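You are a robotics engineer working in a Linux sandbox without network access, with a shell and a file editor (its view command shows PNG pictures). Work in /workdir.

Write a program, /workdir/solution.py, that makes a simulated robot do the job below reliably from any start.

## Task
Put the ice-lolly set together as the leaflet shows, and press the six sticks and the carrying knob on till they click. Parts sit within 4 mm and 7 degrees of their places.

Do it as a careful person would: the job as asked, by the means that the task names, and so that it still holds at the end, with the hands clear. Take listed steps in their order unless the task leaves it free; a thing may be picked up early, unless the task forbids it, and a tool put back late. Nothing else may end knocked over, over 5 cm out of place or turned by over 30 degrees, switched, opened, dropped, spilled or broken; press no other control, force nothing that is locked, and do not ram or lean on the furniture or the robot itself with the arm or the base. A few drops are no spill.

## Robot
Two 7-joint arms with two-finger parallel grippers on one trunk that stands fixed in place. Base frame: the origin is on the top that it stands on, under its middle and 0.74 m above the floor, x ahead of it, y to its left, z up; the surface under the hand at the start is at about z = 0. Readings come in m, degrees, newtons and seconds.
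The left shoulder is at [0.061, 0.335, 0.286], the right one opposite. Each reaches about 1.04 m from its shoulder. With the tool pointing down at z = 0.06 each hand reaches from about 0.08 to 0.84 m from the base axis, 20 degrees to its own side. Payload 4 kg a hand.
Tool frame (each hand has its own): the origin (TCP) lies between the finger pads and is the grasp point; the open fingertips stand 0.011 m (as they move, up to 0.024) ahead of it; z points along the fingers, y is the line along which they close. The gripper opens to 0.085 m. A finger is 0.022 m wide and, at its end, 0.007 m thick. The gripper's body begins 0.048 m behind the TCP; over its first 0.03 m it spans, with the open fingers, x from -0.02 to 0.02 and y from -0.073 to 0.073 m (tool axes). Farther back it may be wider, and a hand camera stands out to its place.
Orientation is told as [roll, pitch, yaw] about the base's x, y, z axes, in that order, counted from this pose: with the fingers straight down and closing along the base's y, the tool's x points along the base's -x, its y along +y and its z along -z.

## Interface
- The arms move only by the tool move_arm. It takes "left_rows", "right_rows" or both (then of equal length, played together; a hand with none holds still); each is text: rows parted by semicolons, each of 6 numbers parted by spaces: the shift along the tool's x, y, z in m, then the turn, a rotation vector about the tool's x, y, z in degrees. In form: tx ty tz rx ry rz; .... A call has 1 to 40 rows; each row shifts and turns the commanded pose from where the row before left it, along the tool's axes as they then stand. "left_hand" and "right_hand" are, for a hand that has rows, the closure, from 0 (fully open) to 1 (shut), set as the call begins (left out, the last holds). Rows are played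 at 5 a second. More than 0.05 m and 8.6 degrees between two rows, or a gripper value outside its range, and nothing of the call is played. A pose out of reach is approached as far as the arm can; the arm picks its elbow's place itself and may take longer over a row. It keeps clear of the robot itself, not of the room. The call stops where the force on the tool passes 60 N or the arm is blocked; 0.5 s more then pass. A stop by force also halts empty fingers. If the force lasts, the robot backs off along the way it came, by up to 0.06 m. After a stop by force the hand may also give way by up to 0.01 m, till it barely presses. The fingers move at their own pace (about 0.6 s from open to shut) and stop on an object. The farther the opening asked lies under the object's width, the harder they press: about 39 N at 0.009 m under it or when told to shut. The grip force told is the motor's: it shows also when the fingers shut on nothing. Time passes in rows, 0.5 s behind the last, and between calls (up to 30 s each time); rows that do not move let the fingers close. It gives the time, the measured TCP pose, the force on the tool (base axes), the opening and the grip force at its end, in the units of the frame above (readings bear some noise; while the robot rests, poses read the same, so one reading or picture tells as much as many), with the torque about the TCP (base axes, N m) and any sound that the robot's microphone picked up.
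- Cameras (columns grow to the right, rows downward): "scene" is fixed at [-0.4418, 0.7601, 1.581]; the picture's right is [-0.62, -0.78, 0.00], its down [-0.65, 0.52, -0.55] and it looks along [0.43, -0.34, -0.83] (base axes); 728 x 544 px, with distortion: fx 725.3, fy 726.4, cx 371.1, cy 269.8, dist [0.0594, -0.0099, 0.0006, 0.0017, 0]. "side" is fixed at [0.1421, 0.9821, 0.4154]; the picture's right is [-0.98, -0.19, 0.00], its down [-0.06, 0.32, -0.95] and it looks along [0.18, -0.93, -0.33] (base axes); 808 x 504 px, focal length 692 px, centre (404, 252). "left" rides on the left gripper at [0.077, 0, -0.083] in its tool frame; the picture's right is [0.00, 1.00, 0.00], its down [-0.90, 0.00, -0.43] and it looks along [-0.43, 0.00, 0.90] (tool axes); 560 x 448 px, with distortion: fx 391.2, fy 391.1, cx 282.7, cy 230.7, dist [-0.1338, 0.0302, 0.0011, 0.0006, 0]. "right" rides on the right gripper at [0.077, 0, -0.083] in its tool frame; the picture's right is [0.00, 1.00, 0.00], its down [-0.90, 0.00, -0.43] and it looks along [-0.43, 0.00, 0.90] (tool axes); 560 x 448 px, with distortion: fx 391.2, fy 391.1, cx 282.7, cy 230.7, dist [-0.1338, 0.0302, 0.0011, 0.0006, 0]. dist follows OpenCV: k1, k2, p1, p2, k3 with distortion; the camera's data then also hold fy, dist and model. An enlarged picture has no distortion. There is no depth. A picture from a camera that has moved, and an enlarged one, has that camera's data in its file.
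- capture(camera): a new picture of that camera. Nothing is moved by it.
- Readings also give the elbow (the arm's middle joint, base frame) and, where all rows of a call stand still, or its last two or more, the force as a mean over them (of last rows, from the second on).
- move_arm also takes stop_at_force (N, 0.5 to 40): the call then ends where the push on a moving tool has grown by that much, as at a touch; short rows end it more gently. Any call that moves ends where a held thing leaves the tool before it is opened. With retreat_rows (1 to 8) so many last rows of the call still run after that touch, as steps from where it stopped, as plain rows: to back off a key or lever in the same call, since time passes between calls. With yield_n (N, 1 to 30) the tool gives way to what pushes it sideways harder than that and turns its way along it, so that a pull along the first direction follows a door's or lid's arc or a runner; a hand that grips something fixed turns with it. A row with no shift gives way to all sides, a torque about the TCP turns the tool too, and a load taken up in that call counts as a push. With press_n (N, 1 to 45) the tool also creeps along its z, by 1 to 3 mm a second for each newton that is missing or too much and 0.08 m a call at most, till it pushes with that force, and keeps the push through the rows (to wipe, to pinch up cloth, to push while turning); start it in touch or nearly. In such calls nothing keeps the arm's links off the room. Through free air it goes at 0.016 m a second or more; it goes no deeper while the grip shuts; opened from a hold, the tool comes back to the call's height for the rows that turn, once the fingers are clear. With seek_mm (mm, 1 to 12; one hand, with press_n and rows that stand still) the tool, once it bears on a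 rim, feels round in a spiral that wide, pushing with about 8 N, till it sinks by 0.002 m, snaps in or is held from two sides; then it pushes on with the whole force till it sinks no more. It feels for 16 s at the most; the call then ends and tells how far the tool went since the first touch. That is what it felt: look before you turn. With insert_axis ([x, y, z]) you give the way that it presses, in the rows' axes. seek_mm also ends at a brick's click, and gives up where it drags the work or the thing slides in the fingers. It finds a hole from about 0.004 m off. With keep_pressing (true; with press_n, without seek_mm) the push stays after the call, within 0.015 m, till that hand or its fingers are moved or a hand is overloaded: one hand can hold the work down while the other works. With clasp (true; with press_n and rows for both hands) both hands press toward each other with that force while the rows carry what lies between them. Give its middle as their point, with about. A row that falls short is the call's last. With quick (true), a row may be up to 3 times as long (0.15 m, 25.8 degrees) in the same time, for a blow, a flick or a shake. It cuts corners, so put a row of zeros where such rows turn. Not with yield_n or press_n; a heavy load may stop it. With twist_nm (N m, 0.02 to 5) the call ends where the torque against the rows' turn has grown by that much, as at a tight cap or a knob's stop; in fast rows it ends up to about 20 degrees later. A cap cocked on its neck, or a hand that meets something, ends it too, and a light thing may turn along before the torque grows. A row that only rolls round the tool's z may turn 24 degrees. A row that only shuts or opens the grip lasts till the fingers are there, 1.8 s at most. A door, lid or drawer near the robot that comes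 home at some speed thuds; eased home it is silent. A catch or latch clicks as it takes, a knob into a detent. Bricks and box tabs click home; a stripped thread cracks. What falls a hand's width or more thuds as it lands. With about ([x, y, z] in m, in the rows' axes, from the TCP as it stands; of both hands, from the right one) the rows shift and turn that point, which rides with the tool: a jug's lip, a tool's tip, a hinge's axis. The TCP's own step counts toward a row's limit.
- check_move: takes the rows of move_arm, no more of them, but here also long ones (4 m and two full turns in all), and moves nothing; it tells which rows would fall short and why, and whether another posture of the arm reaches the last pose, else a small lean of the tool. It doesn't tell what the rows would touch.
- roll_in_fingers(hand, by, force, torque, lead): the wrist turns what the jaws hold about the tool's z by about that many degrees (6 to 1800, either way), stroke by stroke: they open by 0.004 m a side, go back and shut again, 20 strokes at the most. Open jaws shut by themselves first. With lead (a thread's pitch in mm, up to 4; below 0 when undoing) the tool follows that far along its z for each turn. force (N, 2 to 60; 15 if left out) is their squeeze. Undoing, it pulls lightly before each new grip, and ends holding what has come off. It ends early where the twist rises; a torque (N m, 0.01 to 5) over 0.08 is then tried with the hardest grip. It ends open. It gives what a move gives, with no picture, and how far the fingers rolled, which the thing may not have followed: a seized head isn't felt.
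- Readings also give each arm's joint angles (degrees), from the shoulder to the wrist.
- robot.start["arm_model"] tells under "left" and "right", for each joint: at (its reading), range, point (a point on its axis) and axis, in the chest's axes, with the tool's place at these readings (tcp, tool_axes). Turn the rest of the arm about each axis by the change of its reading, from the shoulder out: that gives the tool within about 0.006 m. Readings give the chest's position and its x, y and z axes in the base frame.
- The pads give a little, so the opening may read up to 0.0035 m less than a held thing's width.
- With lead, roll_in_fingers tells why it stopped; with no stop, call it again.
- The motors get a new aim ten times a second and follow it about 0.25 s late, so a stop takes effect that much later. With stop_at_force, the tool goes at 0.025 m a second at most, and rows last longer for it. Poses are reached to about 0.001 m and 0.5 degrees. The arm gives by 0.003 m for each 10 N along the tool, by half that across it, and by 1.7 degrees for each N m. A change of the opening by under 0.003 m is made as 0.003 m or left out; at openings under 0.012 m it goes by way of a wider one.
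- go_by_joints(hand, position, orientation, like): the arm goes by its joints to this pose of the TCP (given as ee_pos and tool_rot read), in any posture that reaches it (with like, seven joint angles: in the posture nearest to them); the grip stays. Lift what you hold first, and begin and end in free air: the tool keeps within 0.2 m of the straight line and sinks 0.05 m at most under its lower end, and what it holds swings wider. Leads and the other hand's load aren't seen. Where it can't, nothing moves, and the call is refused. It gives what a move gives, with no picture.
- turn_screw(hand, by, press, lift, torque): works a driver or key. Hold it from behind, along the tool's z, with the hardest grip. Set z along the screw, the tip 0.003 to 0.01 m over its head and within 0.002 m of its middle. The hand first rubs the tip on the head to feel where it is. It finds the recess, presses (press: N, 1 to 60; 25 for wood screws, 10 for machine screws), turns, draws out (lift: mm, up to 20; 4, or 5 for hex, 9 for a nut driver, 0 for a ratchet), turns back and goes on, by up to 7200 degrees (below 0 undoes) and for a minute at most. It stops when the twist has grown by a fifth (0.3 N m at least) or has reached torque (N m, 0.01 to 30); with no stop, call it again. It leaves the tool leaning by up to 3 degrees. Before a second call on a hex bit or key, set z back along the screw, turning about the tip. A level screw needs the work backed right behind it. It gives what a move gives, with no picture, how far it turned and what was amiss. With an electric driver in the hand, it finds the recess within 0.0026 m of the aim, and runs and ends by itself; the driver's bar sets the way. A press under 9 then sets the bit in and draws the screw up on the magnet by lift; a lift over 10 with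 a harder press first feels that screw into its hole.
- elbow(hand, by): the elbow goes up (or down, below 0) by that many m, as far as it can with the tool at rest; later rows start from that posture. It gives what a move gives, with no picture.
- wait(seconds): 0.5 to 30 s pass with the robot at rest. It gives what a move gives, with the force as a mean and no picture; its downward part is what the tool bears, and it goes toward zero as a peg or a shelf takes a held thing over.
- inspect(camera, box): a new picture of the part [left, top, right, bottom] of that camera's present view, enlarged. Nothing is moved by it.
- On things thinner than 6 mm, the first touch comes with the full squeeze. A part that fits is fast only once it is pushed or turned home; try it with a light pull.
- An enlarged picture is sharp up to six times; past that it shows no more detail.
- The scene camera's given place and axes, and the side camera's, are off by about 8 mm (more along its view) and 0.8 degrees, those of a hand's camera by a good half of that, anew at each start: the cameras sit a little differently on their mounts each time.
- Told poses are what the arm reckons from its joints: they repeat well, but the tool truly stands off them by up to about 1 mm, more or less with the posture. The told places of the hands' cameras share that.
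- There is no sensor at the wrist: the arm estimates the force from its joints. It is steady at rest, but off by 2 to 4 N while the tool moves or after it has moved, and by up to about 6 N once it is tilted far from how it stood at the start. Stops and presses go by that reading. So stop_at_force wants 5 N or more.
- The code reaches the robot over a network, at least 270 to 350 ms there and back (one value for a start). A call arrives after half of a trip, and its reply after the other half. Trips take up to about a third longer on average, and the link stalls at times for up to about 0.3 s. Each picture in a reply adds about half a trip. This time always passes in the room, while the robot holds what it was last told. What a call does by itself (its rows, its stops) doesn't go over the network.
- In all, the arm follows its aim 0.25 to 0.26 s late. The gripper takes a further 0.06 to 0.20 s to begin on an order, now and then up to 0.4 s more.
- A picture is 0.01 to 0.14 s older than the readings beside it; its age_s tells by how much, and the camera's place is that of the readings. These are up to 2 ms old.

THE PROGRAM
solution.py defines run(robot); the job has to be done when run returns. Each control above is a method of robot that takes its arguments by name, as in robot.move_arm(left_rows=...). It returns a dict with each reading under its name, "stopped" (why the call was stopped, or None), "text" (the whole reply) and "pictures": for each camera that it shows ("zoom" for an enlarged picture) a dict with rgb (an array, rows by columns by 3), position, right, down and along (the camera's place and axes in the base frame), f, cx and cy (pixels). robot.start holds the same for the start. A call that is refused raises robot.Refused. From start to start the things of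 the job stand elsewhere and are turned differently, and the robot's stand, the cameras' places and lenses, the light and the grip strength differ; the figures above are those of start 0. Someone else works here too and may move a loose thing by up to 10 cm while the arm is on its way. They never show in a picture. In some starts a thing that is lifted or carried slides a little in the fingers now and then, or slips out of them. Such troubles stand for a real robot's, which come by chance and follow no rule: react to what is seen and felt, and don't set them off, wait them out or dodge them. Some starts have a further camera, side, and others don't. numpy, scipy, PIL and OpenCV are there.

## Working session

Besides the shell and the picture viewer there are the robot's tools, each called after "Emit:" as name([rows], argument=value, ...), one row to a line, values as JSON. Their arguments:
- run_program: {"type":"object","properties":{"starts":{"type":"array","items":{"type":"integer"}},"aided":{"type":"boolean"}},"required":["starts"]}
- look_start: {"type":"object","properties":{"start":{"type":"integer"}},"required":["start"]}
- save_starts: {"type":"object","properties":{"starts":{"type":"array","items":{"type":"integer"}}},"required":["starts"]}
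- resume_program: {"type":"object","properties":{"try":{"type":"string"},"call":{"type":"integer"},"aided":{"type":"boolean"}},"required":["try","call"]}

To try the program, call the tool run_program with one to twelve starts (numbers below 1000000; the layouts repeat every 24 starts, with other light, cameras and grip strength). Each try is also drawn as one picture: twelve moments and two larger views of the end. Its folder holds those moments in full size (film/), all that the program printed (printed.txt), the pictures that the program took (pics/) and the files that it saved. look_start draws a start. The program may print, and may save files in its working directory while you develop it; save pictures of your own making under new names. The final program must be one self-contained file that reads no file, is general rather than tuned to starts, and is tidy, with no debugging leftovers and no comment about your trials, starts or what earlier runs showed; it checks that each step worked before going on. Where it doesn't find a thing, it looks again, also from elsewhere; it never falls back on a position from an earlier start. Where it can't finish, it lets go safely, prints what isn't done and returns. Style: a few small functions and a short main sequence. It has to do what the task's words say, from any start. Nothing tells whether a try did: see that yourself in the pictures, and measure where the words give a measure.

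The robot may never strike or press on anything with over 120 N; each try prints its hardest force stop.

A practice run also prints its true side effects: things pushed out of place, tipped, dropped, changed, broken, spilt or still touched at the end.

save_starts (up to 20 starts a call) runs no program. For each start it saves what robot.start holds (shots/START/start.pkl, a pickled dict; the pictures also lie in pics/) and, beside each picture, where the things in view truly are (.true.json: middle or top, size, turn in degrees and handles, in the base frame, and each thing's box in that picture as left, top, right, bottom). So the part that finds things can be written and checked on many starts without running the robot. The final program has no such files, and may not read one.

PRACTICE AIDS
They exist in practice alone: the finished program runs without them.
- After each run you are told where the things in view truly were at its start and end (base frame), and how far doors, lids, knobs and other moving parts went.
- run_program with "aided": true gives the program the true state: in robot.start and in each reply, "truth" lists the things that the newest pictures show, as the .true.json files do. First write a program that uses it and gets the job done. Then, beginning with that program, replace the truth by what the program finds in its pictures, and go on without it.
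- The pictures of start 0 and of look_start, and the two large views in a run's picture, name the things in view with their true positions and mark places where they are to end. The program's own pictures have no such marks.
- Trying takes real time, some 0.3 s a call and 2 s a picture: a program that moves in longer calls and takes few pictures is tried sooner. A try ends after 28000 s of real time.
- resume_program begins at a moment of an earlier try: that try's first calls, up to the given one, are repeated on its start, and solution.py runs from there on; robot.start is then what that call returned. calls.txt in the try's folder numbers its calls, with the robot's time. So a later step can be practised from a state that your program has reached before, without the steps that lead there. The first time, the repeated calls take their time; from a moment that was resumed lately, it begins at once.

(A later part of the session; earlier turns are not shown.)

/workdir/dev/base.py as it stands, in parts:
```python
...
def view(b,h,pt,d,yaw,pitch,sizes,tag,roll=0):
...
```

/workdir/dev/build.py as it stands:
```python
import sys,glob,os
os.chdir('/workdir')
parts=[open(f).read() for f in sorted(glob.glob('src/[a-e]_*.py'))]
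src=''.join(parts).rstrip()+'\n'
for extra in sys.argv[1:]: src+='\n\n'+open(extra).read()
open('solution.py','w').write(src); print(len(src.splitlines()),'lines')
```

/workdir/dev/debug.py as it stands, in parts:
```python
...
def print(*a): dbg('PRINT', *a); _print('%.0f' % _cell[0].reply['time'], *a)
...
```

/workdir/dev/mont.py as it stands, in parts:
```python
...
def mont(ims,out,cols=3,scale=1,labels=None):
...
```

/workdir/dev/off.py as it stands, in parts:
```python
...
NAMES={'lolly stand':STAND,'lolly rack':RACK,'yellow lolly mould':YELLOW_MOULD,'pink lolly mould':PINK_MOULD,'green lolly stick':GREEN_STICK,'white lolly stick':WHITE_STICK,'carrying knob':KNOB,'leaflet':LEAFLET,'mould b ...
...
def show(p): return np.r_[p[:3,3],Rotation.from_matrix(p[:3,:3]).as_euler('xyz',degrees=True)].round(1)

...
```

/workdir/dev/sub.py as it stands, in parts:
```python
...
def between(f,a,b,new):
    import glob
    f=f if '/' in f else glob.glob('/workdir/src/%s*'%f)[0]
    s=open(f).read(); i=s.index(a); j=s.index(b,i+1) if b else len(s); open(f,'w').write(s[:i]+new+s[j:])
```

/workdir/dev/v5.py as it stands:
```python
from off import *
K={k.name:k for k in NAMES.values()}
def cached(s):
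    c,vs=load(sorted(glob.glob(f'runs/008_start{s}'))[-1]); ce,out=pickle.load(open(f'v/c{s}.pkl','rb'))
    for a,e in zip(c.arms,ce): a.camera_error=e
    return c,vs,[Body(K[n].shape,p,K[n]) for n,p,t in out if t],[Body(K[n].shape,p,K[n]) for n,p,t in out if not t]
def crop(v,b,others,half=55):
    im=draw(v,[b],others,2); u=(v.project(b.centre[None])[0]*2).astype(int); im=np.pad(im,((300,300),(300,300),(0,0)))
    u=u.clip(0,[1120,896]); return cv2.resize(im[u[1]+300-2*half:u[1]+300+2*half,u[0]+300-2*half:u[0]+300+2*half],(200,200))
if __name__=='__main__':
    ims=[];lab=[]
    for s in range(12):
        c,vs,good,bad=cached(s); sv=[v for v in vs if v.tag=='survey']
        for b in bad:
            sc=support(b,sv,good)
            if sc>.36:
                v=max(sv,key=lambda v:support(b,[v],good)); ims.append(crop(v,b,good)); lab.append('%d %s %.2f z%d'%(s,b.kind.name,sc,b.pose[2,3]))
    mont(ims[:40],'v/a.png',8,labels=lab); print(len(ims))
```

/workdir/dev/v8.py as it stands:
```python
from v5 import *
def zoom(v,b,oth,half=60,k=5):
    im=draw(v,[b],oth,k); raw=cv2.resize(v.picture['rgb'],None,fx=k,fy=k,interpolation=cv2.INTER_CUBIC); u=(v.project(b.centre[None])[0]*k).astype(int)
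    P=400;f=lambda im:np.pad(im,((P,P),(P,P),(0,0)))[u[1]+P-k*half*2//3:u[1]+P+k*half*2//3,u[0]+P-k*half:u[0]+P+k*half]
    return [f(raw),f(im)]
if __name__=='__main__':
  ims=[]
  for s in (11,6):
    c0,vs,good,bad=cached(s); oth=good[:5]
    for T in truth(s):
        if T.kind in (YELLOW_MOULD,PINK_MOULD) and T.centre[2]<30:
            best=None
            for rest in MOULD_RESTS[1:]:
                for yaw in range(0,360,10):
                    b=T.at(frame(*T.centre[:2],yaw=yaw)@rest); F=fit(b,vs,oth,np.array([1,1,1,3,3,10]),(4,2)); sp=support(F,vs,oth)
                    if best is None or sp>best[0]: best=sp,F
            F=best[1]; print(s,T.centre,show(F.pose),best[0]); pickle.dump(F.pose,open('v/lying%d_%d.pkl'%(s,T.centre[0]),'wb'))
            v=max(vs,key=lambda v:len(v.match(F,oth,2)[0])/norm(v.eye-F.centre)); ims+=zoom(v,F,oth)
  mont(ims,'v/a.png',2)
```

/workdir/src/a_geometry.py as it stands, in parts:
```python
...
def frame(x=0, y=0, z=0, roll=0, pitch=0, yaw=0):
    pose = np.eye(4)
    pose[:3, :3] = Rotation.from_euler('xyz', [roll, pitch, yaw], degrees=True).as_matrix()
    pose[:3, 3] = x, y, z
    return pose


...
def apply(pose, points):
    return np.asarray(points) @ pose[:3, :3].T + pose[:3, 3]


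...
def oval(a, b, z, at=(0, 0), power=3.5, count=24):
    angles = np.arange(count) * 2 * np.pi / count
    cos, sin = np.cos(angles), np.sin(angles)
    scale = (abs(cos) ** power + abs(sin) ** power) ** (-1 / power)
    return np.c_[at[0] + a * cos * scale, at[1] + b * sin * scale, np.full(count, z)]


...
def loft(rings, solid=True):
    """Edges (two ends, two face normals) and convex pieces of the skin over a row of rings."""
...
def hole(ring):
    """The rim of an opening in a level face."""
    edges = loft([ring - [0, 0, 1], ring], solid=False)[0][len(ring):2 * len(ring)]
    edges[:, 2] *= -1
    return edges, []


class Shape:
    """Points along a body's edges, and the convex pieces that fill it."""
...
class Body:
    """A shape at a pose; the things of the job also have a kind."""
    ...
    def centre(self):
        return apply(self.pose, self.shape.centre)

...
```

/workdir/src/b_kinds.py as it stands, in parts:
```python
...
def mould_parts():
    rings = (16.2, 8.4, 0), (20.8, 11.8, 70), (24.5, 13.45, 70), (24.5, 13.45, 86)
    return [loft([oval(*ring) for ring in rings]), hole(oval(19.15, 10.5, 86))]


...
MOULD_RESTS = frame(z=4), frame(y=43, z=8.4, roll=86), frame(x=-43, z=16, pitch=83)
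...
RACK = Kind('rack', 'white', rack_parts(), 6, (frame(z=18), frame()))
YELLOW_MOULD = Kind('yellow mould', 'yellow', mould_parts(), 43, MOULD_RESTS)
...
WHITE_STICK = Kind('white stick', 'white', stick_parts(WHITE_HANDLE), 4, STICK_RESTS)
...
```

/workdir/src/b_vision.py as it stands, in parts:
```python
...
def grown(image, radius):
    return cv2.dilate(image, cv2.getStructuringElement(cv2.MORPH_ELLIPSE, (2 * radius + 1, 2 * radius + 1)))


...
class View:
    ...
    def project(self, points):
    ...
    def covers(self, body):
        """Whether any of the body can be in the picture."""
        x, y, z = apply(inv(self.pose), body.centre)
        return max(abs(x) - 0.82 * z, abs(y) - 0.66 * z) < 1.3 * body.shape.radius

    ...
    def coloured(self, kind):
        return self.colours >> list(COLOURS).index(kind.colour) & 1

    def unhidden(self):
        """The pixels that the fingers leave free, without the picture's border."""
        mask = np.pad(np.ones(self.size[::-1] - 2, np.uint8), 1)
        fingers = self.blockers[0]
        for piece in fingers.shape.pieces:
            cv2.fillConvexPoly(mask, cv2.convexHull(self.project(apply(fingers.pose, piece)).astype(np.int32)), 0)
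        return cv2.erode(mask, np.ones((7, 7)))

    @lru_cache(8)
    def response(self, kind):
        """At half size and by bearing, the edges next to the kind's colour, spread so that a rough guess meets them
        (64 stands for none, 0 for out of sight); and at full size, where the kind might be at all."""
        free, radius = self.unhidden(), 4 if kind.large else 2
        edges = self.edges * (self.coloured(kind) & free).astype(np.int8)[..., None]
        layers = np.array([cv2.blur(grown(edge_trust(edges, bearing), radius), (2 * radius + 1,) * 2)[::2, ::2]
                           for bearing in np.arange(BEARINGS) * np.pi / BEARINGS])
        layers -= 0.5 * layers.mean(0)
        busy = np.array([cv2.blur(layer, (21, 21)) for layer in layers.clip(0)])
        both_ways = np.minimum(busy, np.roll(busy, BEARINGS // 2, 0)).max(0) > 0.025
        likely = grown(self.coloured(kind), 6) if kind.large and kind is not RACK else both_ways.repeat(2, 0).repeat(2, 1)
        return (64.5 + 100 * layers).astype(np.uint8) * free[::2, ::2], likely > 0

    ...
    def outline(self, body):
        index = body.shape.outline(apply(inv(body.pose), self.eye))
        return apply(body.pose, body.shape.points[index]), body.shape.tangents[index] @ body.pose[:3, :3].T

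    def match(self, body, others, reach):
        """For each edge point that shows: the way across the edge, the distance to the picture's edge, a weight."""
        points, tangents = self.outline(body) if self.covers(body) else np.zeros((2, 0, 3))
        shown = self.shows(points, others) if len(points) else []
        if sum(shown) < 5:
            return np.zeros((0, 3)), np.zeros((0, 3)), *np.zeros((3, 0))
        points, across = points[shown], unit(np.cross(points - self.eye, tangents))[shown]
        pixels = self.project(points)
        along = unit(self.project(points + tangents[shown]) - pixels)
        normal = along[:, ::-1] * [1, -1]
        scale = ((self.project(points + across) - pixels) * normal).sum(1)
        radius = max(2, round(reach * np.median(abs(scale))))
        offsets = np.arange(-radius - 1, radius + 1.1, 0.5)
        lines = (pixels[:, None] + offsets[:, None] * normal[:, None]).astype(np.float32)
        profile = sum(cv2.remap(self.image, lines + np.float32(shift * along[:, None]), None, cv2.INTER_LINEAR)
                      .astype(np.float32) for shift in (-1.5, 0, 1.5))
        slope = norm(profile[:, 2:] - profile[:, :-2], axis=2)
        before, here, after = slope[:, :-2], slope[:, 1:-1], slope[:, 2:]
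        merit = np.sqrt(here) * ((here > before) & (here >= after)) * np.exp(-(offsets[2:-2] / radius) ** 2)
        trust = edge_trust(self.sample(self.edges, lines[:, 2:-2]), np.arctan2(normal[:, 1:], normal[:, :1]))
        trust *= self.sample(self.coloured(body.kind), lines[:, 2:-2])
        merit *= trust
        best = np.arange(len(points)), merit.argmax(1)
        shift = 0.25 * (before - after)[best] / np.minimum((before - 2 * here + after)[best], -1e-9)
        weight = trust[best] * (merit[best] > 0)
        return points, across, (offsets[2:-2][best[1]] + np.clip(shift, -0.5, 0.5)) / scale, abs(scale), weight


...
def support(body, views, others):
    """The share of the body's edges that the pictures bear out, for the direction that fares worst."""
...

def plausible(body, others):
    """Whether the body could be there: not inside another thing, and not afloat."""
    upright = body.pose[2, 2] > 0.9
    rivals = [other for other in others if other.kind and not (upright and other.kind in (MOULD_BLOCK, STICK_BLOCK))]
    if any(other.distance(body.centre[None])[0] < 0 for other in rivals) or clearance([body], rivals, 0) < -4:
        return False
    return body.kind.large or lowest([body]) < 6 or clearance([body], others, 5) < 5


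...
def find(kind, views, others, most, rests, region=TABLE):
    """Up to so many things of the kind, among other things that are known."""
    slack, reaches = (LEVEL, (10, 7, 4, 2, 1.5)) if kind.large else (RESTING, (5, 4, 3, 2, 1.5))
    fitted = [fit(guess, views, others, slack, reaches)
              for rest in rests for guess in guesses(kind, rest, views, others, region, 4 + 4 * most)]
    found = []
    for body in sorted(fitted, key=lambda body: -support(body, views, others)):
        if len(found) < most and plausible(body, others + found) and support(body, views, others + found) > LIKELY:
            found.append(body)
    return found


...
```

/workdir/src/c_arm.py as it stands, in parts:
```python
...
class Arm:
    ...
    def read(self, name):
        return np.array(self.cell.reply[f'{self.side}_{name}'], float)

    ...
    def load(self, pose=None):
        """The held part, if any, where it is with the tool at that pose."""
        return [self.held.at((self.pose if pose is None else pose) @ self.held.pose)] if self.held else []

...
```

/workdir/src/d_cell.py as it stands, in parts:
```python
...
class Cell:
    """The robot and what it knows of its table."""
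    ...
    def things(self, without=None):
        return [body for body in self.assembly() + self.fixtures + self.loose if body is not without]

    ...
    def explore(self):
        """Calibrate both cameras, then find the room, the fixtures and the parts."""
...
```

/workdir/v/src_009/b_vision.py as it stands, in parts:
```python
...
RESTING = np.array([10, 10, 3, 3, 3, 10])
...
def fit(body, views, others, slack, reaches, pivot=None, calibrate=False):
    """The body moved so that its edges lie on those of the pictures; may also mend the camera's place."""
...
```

View /workdir/v/a.png

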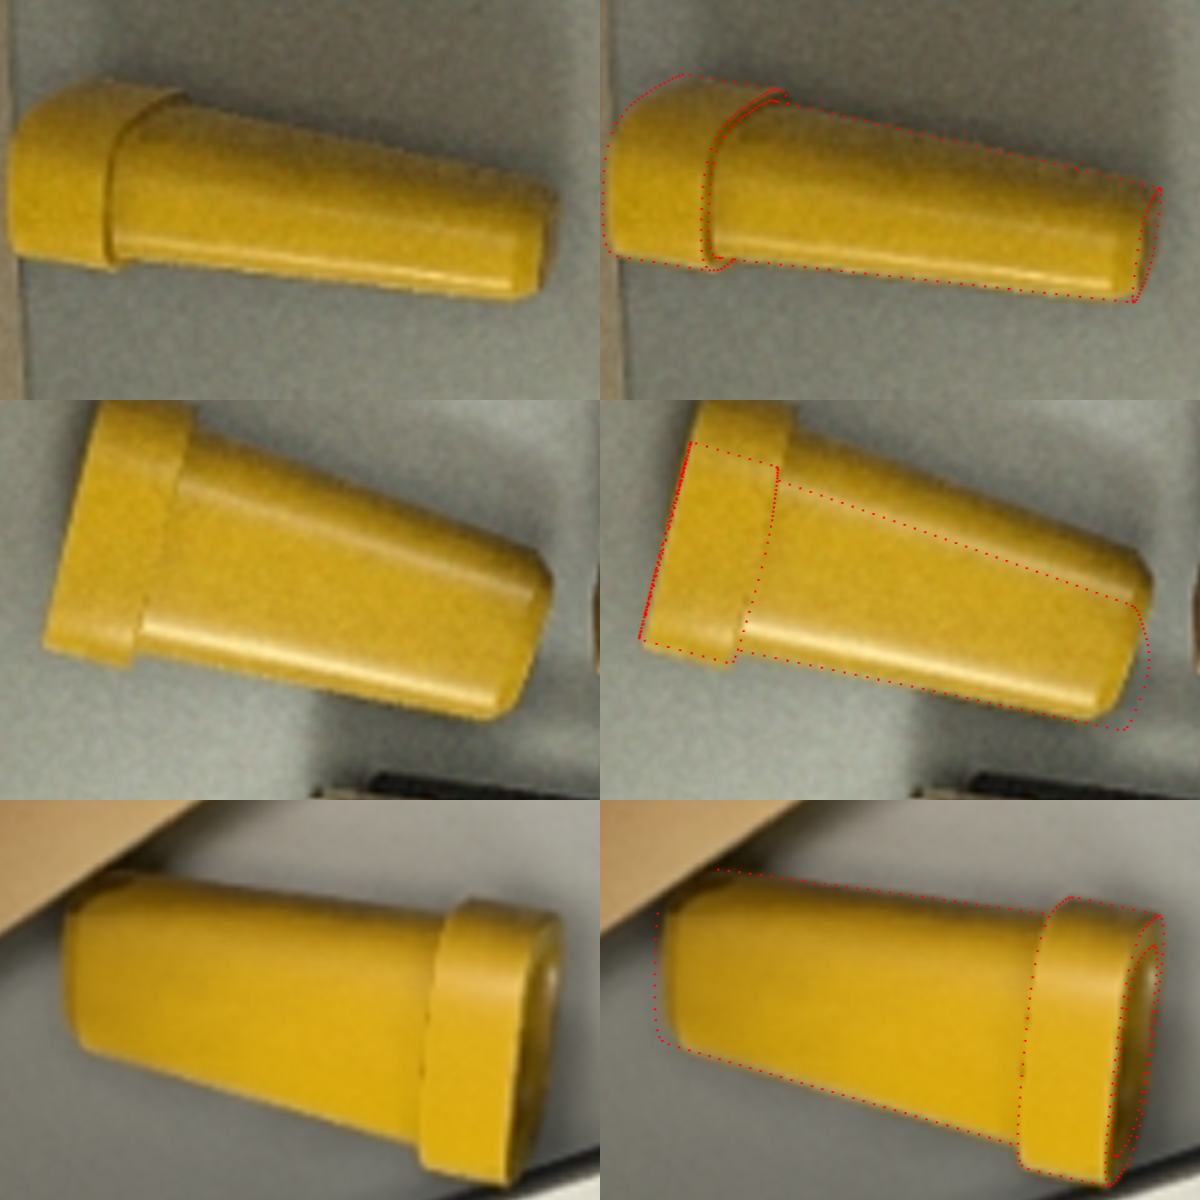

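```bash
cd /workdir; export OMP_NUM_THREADS=1 OPENBLAS_NUM_THREADS=1; cat > dev/v9.py <<'EOF'
from v8 import *
D=[]
for s,x,rest in ((11,293,2),(11,281,1),(6,308,1)):
    c0,vs,good,bad=cached(s); p=pickle.load(open('v/lying%d_%d.pkl'%(s,x),'rb')); c=apply(p,(0,0,43)); ax=p[:3,2]
    cands=[frame(*c[:2],yaw=y)@MOULD_RESTS[rest] for y in range(0,360,2)]; p=max(cands,key=lambda q:q[:3,2]@ax)
    if x==281: p=frame(281-c[0],493-c[1])@p
    D.append((vs,good[:5],p))
for h,i in ((0.2,0.01),(3,2),(4,2),(4,3),(5,3),(3,3),(4,2.5)):
    t=h/70; sh=Shape([loft([oval(*r) for r in ((16.2+4.6*t-i,8.4+3.4*t-i,0),(16.2+4.6*t,8.4+3.4*t,h),(20.8,11.8,70),(24.5,13.45,70),(24.5,13.45,86))]),hole(oval(19.15,10.5,86))])
    out=[];ims=[]
    for vs,oth,p in D:
        F=fit(Body(sh,p,YELLOW_MOULD),vs,oth,RESTING,(4,3,2,1.5,1)); out+=[support(F,vs,oth),F.centre]
        v=max(vs,key=lambda v:len(v.match(F,oth,2)[0])/norm(v.eye-F.centre)); ims+=zoom(v,F,oth)
    print(h,i,*out)
mont(ims,'v/a.png',2)
EOF
python3 dev/v9.py
```

```text
0.2 0.01 0.4239116142090926 [292.82 601.12  19.62] 0.3398560527645079 [280.75 491.89   9.92] 0.506368824508652 [307.32 274.73  11.36]
3 2 0.4806136128899821 [292.79 601.03  19.56] 0.37025859622682017 [280.88 491.73  10.25] 0.5194681284173359 [307.34 274.74  11.36]
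4 2 0.48271287002524815 [292.79 601.02  19.55] 0.3795226132489926 [280.89 491.73  10.26] 0.5234450928266761 [307.32 274.75  11.3 ]
4 3 0.4441244983102812 [292.85 600.87  19.7 ] 0.3939425748197244 [280.93 491.62  10.4 ] 0.515845315825825 [307.33 274.78  11.31]
5 3 0.5027270365853113 [292.85 600.85  19.7 ] 0.395335184207885 [280.9  491.6   10.32] 0.5284455603018743 [307.33 274.75  11.36]
3 3 0.44843633849426173 [292.83 600.91  19.64] 0.36319376182878654 [280.88 491.67  10.27] 0.5172122064286611 [307.37 274.73  11.46]
4 2.5 0.49744225156989136 [292.82 600.93  19.62] 0.3889143299413914 [280.87 491.68  10.24] 0.5277148531489227 [307.33 274.75  11.32]
```

View /workdir/v/a.png

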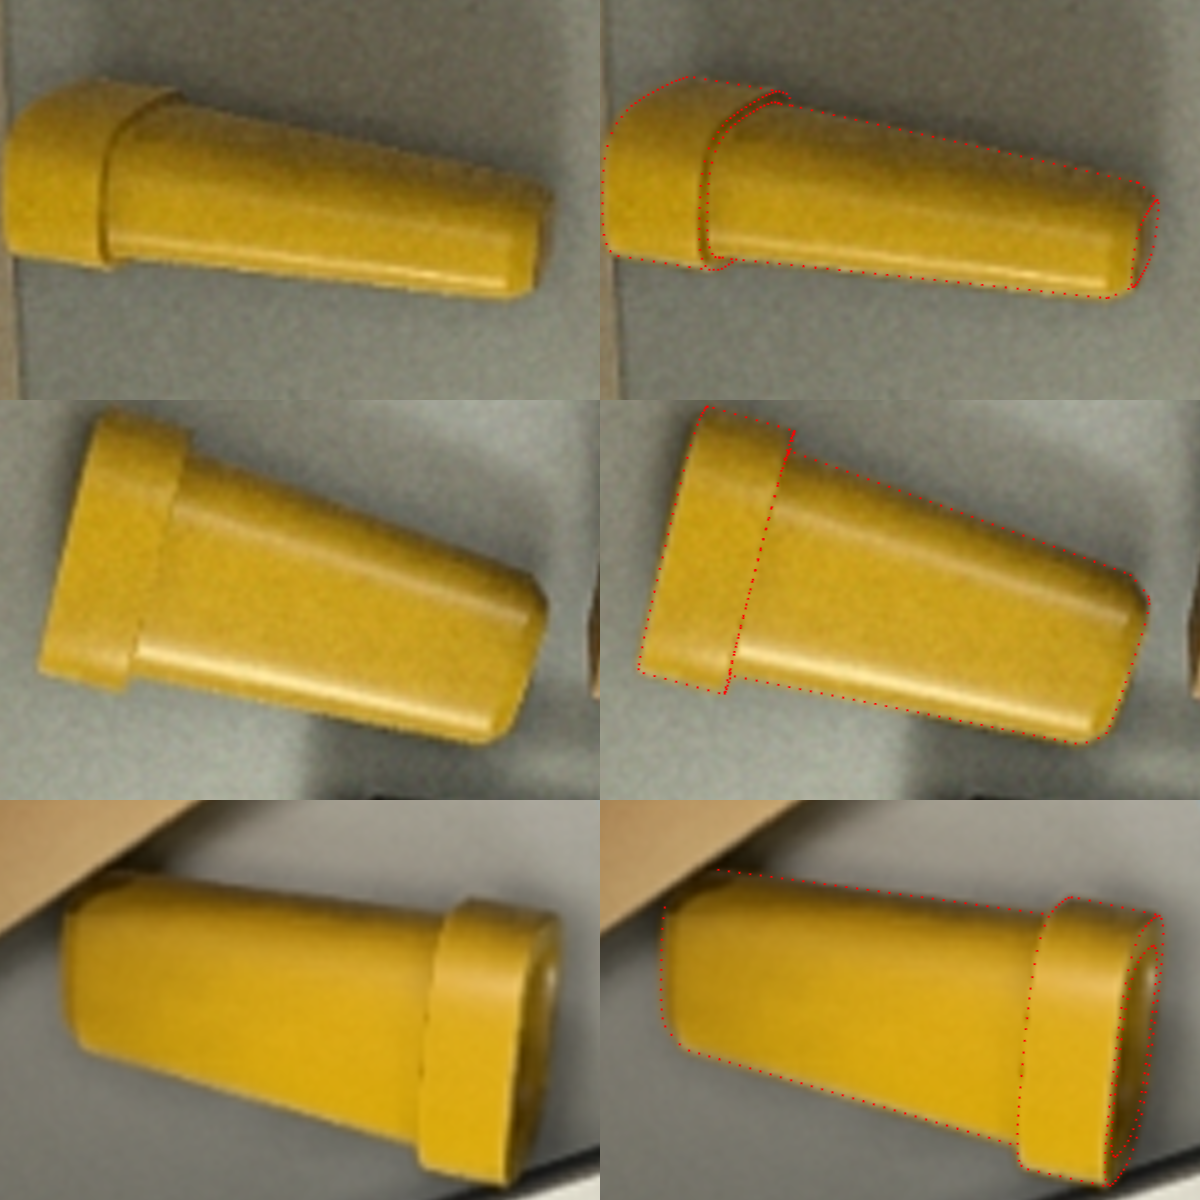

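```bash
cd /workdir; export OMP_NUM_THREADS=1 OPENBLAS_NUM_THREADS=1; cat > /tmp/e2.py <<'EOF'
import sys; sys.path.insert(0,'dev'); from sub import *
sub('b_kinds',"rings = (16.2, 8.4, 0), (20.8","rings = (13.9, 6, 0), (16.5, 8.6, 4.5), (20.8")
between('b_vision','    def unhidden(self):','    @lru_cache(8)','''    def silhouette(self, body):
        mask = np.zeros(self.size[::-1], np.uint8)
        for piece in body.shape.pieces:
            cv2.fillConvexPoly(mask, cv2.convexHull(self.project(apply(body.pose, piece)).astype(np.int32)), 1)
        return mask

    def unhidden(self):
        """The pixels that the fingers leave free, without the picture's border."""
        return cv2.erode(1 - self.silhouette(self.blockers[0]), np.ones((7, 7)), borderValue=0)

    def surround(self, body):
        """For the pixels of a band round the body, whether they have its colour."""
        mask = self.silhouette(body)
        return self.coloured(body.kind)[cv2.dilate(mask, np.ones((17, 17))) > cv2.dilate(mask, np.ones((11, 11)))]

''')
sub('b_vision','''def plausible(''','''def merit(body, views, others):
    """The support, less some where the body's colour goes on beyond its outline."""
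    bands = [view.surround(body) for view in views if body.kind.colour != 'white' and view.covers(body)]
    return support(body, views, others) - 0.6 * sum(map(np.sum, bands)) / (1 + sum(map(len, bands)))


def plausible(''')
sub('b_vision',"key=lambda body: -support(body, views, others))","key=lambda body: -merit(body, views, others))")
s=open('src/b_vision.py').read()
s=s.replace("merit = np.sqrt(here)","appeal = np.sqrt(here)").replace("merit *= trust","appeal *= trust").replace("merit.argmax(1)","appeal.argmax(1)").replace("(merit[best] > 0)","(appeal[best] > 0)")
open('src/b_vision.py','w').write(s)
EOF
python3 /tmp/e2.py
cat > dev/v6.py <<'EOF'
from v5 import *
import resource
class R_: pass
# the real explore() on stored pictures
for s in map(int,sys.argv[1:]):
    t0=time.process_time(); c0,vs,good,bad=cached(s); R_.start=c0.reply; c=Cell(R_)
    for v in vs: v.arm=c.arms[v.arm.side=='left']
    for a in c.arms: a.go_home=lambda:None
    cal={a:[v for v in vs if v.arm is a and v.tag=='cal'] for a in c.arms}
    c.survey_with=lambda a:[v for v in vs if v.arm is a and v.tag=='survey']; c.look=lambda a,*x:cal[a].pop(0)
    t1=time.process_time(); c.explore(); sv=[v for v in vs if v.tag=='survey']; out=[]
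    T={}
    for f in glob.glob(f'shots/{s%24}/pics/*.true.json'):
        for t in json.load(open(f))['things']:
            if t['name'] in NAMES: T[tuple(t['centre'])]=NAMES[t['name']]
    for b in c.things():
        if not b.kind or b.kind.large and b.kind is not RACK: continue
        e=min([norm(np.array(p)*(1000 if max(p)<5 else 1)-b.centre) for p,k in T.items() if k is b.kind]+[999]); sp=support(b,sv,c.things(b))
        if e>3.5 or sp<.4: out.append('%s e%.0f s%.2f m%.2f %s'%(b.kind.name,e,sp,merit(b,sv,c.things(b)),b.centre.round()))
    print(s,'explore %.0fs'%(time.process_time()-t1),'MB',resource.getrusage(0).ru_maxrss//1024,len(c.loose),'blk %.0f'%show(c.fixtures[1].pose)[5],out,flush=True)
EOF
(python3 dev/v6.py 11 0 1 2 3 4 > /tmp/a.txt 2>&1 &  python3 dev/v6.py 6 5 7 8 9 10 > /tmp/b.txt 2>&1; wait); cat /tmp/a.txt /tmp/b.txt
```

```text
11 explore 36s MB 188 13 blk -90 ['yellow mould e16 s0.40 m0.26 [283. 508.   9.]']
0 explore 31s MB 237 14 blk -90 []
1 explore 32s MB 239 14 blk -90 []
2 explore 34s MB 242 14 blk -90 []
3 explore 36s MB 243 14 blk -90 ['white stick e145 s0.56 m0.56 [ 387. -338.   14.]']
4 explore 35s MB 243 14 blk -90 []
6 explore 33s MB 189 14 blk -91 []
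5 explore 29s MB 232 14 blk -90 ['pink mould e4 s0.74 m0.74 [627. 393.  40.]']
7 explore 27s MB 235 14 blk -90 ['green stick e2 s0.40 m0.40 [127.  15.  17.]']
8 explore 32s MB 240 14 blk -90 ['white stick e5 s0.50 m0.50 [164.  -3.  11.]']
9 explore 33s MB 246 14 blk -90 []
10 explore 35s MB 251 14 blk -89 []
```

```bash
cd /workdir; export OMP_NUM_THREADS=1 OPENBLAS_NUM_THREADS=1; cat > /tmp/e3.py <<'EOF'
import sys; sys.path.insert(0,'dev'); from sub import *
sub('b_vision',"likely = grown(self.coloured(kind), 6) if kind.large and kind is not RACK else both_ways.repeat(2, 0).repeat(2, 1)",
"likely = both_ways.repeat(2, 0).repeat(2, 1) if kind in (RACK, WHITE_STICK) else grown(self.coloured(kind), 4)")
EOF
python3 /tmp/e3.py
(python3 dev/v6.py 11 0 1 2 3 4 > /tmp/a.txt 2>&1 &  python3 dev/v6.py 6 5 7 8 9 10 > /tmp/b.txt 2>&1; wait); cat /tmp/a.txt /tmp/b.txt; cat dev/p1.py
```

```text
11 explore 36s MB 188 14 blk -90 ['yellow mould e2 s0.39 m0.38 [281. 492.  10.]']
0 explore 31s MB 236 14 blk -90 ['yellow mould e5 s0.48 m0.47 [431. 464.  45.]']
1 explore 33s MB 238 14 blk -90 []
2 explore 28s MB 249 14 blk -90 []
3 explore 32s MB 249 14 blk -90 ['white stick e145 s0.56 m0.56 [ 387. -338.   14.]']
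4 explore 30s MB 249 14 blk -90 []
6 explore 35s MB 186 14 blk -91 []
5 explore 29s MB 232 14 blk -90 ['pink mould e4 s0.74 m0.74 [627. 393.  40.]']
7 explore 35s MB 237 14 blk -90 ['green stick e2 s0.40 m0.40 [127.  15.  17.]']
8 explore 29s MB 239 14 blk -90 ['white stick e5 s0.50 m0.50 [164.  -3.  11.]']
9 explore 29s MB 240 14 blk -90 []
10 explore 29s MB 247 14 blk -89 []
from v5 import *
class R_: pass
def fake(c,arm,pose,w):
    c.reply=dict(c.reply); s=arm.side
    c.reply[s+'_width']=w/1000; c.reply[s+'_ee_pos']=pose[:3,3]/1000; c.reply[s+'_tool_rot']=Rotation.from_matrix((pose@TOOL_DOWN)[:3,:3]).as_euler('xyz',degrees=True)
    c.reply[s+'_elbow']=arm.links_at(arm.joints_for(pose))[1][:3,3]/1000
def simulate(c):
    out=[]; later=copy(c); later.loose=[]
    for part in [p for p in c.loose if not upright(p)]:
        later.built=[seat for seat in seats() if part.kind in STICKS or seat.kind not in CLICKING]
        a=plan_picking(later,[part],seats()[0])[0]; b,ch=plan_picking(c,[part])
        if a>b+DETOUR:
            part,arm,g,op,pose=ch; c.loose.remove(part); arm.held=part.at(inv(pose)@part.pose); fake(c,arm,frame(z=70)@pose,g.width)
            p=plan_putting_down(c,arm); c.loose+=arm.load(p); arm.held=None; out.append('EARLY %s %.0f>%.0f w%.1f'%(part.kind.name,a,b,g.width))
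    for seat in seats():
      for attempt in range(3):
        try:
            t=time.time(); cost,ch=plan_picking(c,[p for p in c.loose if p.kind is seat.kind],seat)
            if cost==np.inf: raise Setback('no '+seat.kind.name)
            part,arm,g,op,pose=ch; c.loose.remove(part)
            o='%s%s w%.0f+%.0f t%.0f c%.0f'%(seat.kind.name[0]+seat.kind.name.split()[-1][0],arm.side[0].upper(),g.width,op-g.width,np.degrees(np.arccos(-pose[2,2].clip(-1,1))),clearance(arm.bodies(pose,op),surroundings(c,arm),30))
            arm.held=part.at(inv(pose)@part.pose); fake(c,arm,pose,g.width); up=plan_lifting(c,arm)[-1]; a=norm((up-pose)[:2,3])
            if a>1: o+=' aside%.0f'%a
            fake(c,arm,up,g.width)
            try:
                if arm.held.pose[2,2]>-.7: off,g2=plan_handover(c,arm,seat); o+=' H'
                elif plan_setting(c,arm,seat,inv(arm.held.pose),g.width)[0]==np.inf: raise BadHold()
            except BadHold:
                p=plan_putting_down(c,arm); c.loose+=arm.load(p); out.append(o+' DOWN(%.0f,%.0f) %.0fs'%(*p[:2,3],time.time()-t)); arm.held=None; continue
            arm.held=None
            if 'c30' not in o and clearance(arm.bodies(pose,op),surroundings(c,arm),30)<5 or 'aside' in o or time.time()-t>4: out.append(o+' %.0fs'%(time.time()-t))
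        except Setback as e: out.append('**'+str(e))
        break
      c.built.append(seat)
    return out
if __name__=='__main__':
  for s in range(12):
    c0,vs,good,bad=cached(s); R_.start=c0.reply; c=Cell(R_); c.stand=good[0]
    if c.stand.pose[0,1]<0: c.stand=c.stand.at(c.stand.pose@frame(yaw=180))
    c.fixtures=[b for b in good if b.kind in(LEAFLET,MOULD_BLOCK,STICK_BLOCK)]; c.loose=[b for b in good if b.kind in PART_COUNTS]
    c.fixtures+=[Body(Shape([box((-120,120),(-62,62),(-18,-2))],4),r.pose) for r in c.loose if r.kind is RACK]
    c.room=room(652 if s in(1,11) else 702,-580 if s in(4,9,10) else -530); t=time.time(); out=simulate(c)
    print(s,'%.0fs'%(time.time()-t),'; '.join(out),flush=True)
```

```bash
cd /workdir; python3 dev/build.py dev/debug.py && python3 -c "import solution" ; rm -f log.txt; python3 -m pyflakes solution.py 2>&1 | head
```

```text
1398 lines
python3.13: No module named pyflakes
```

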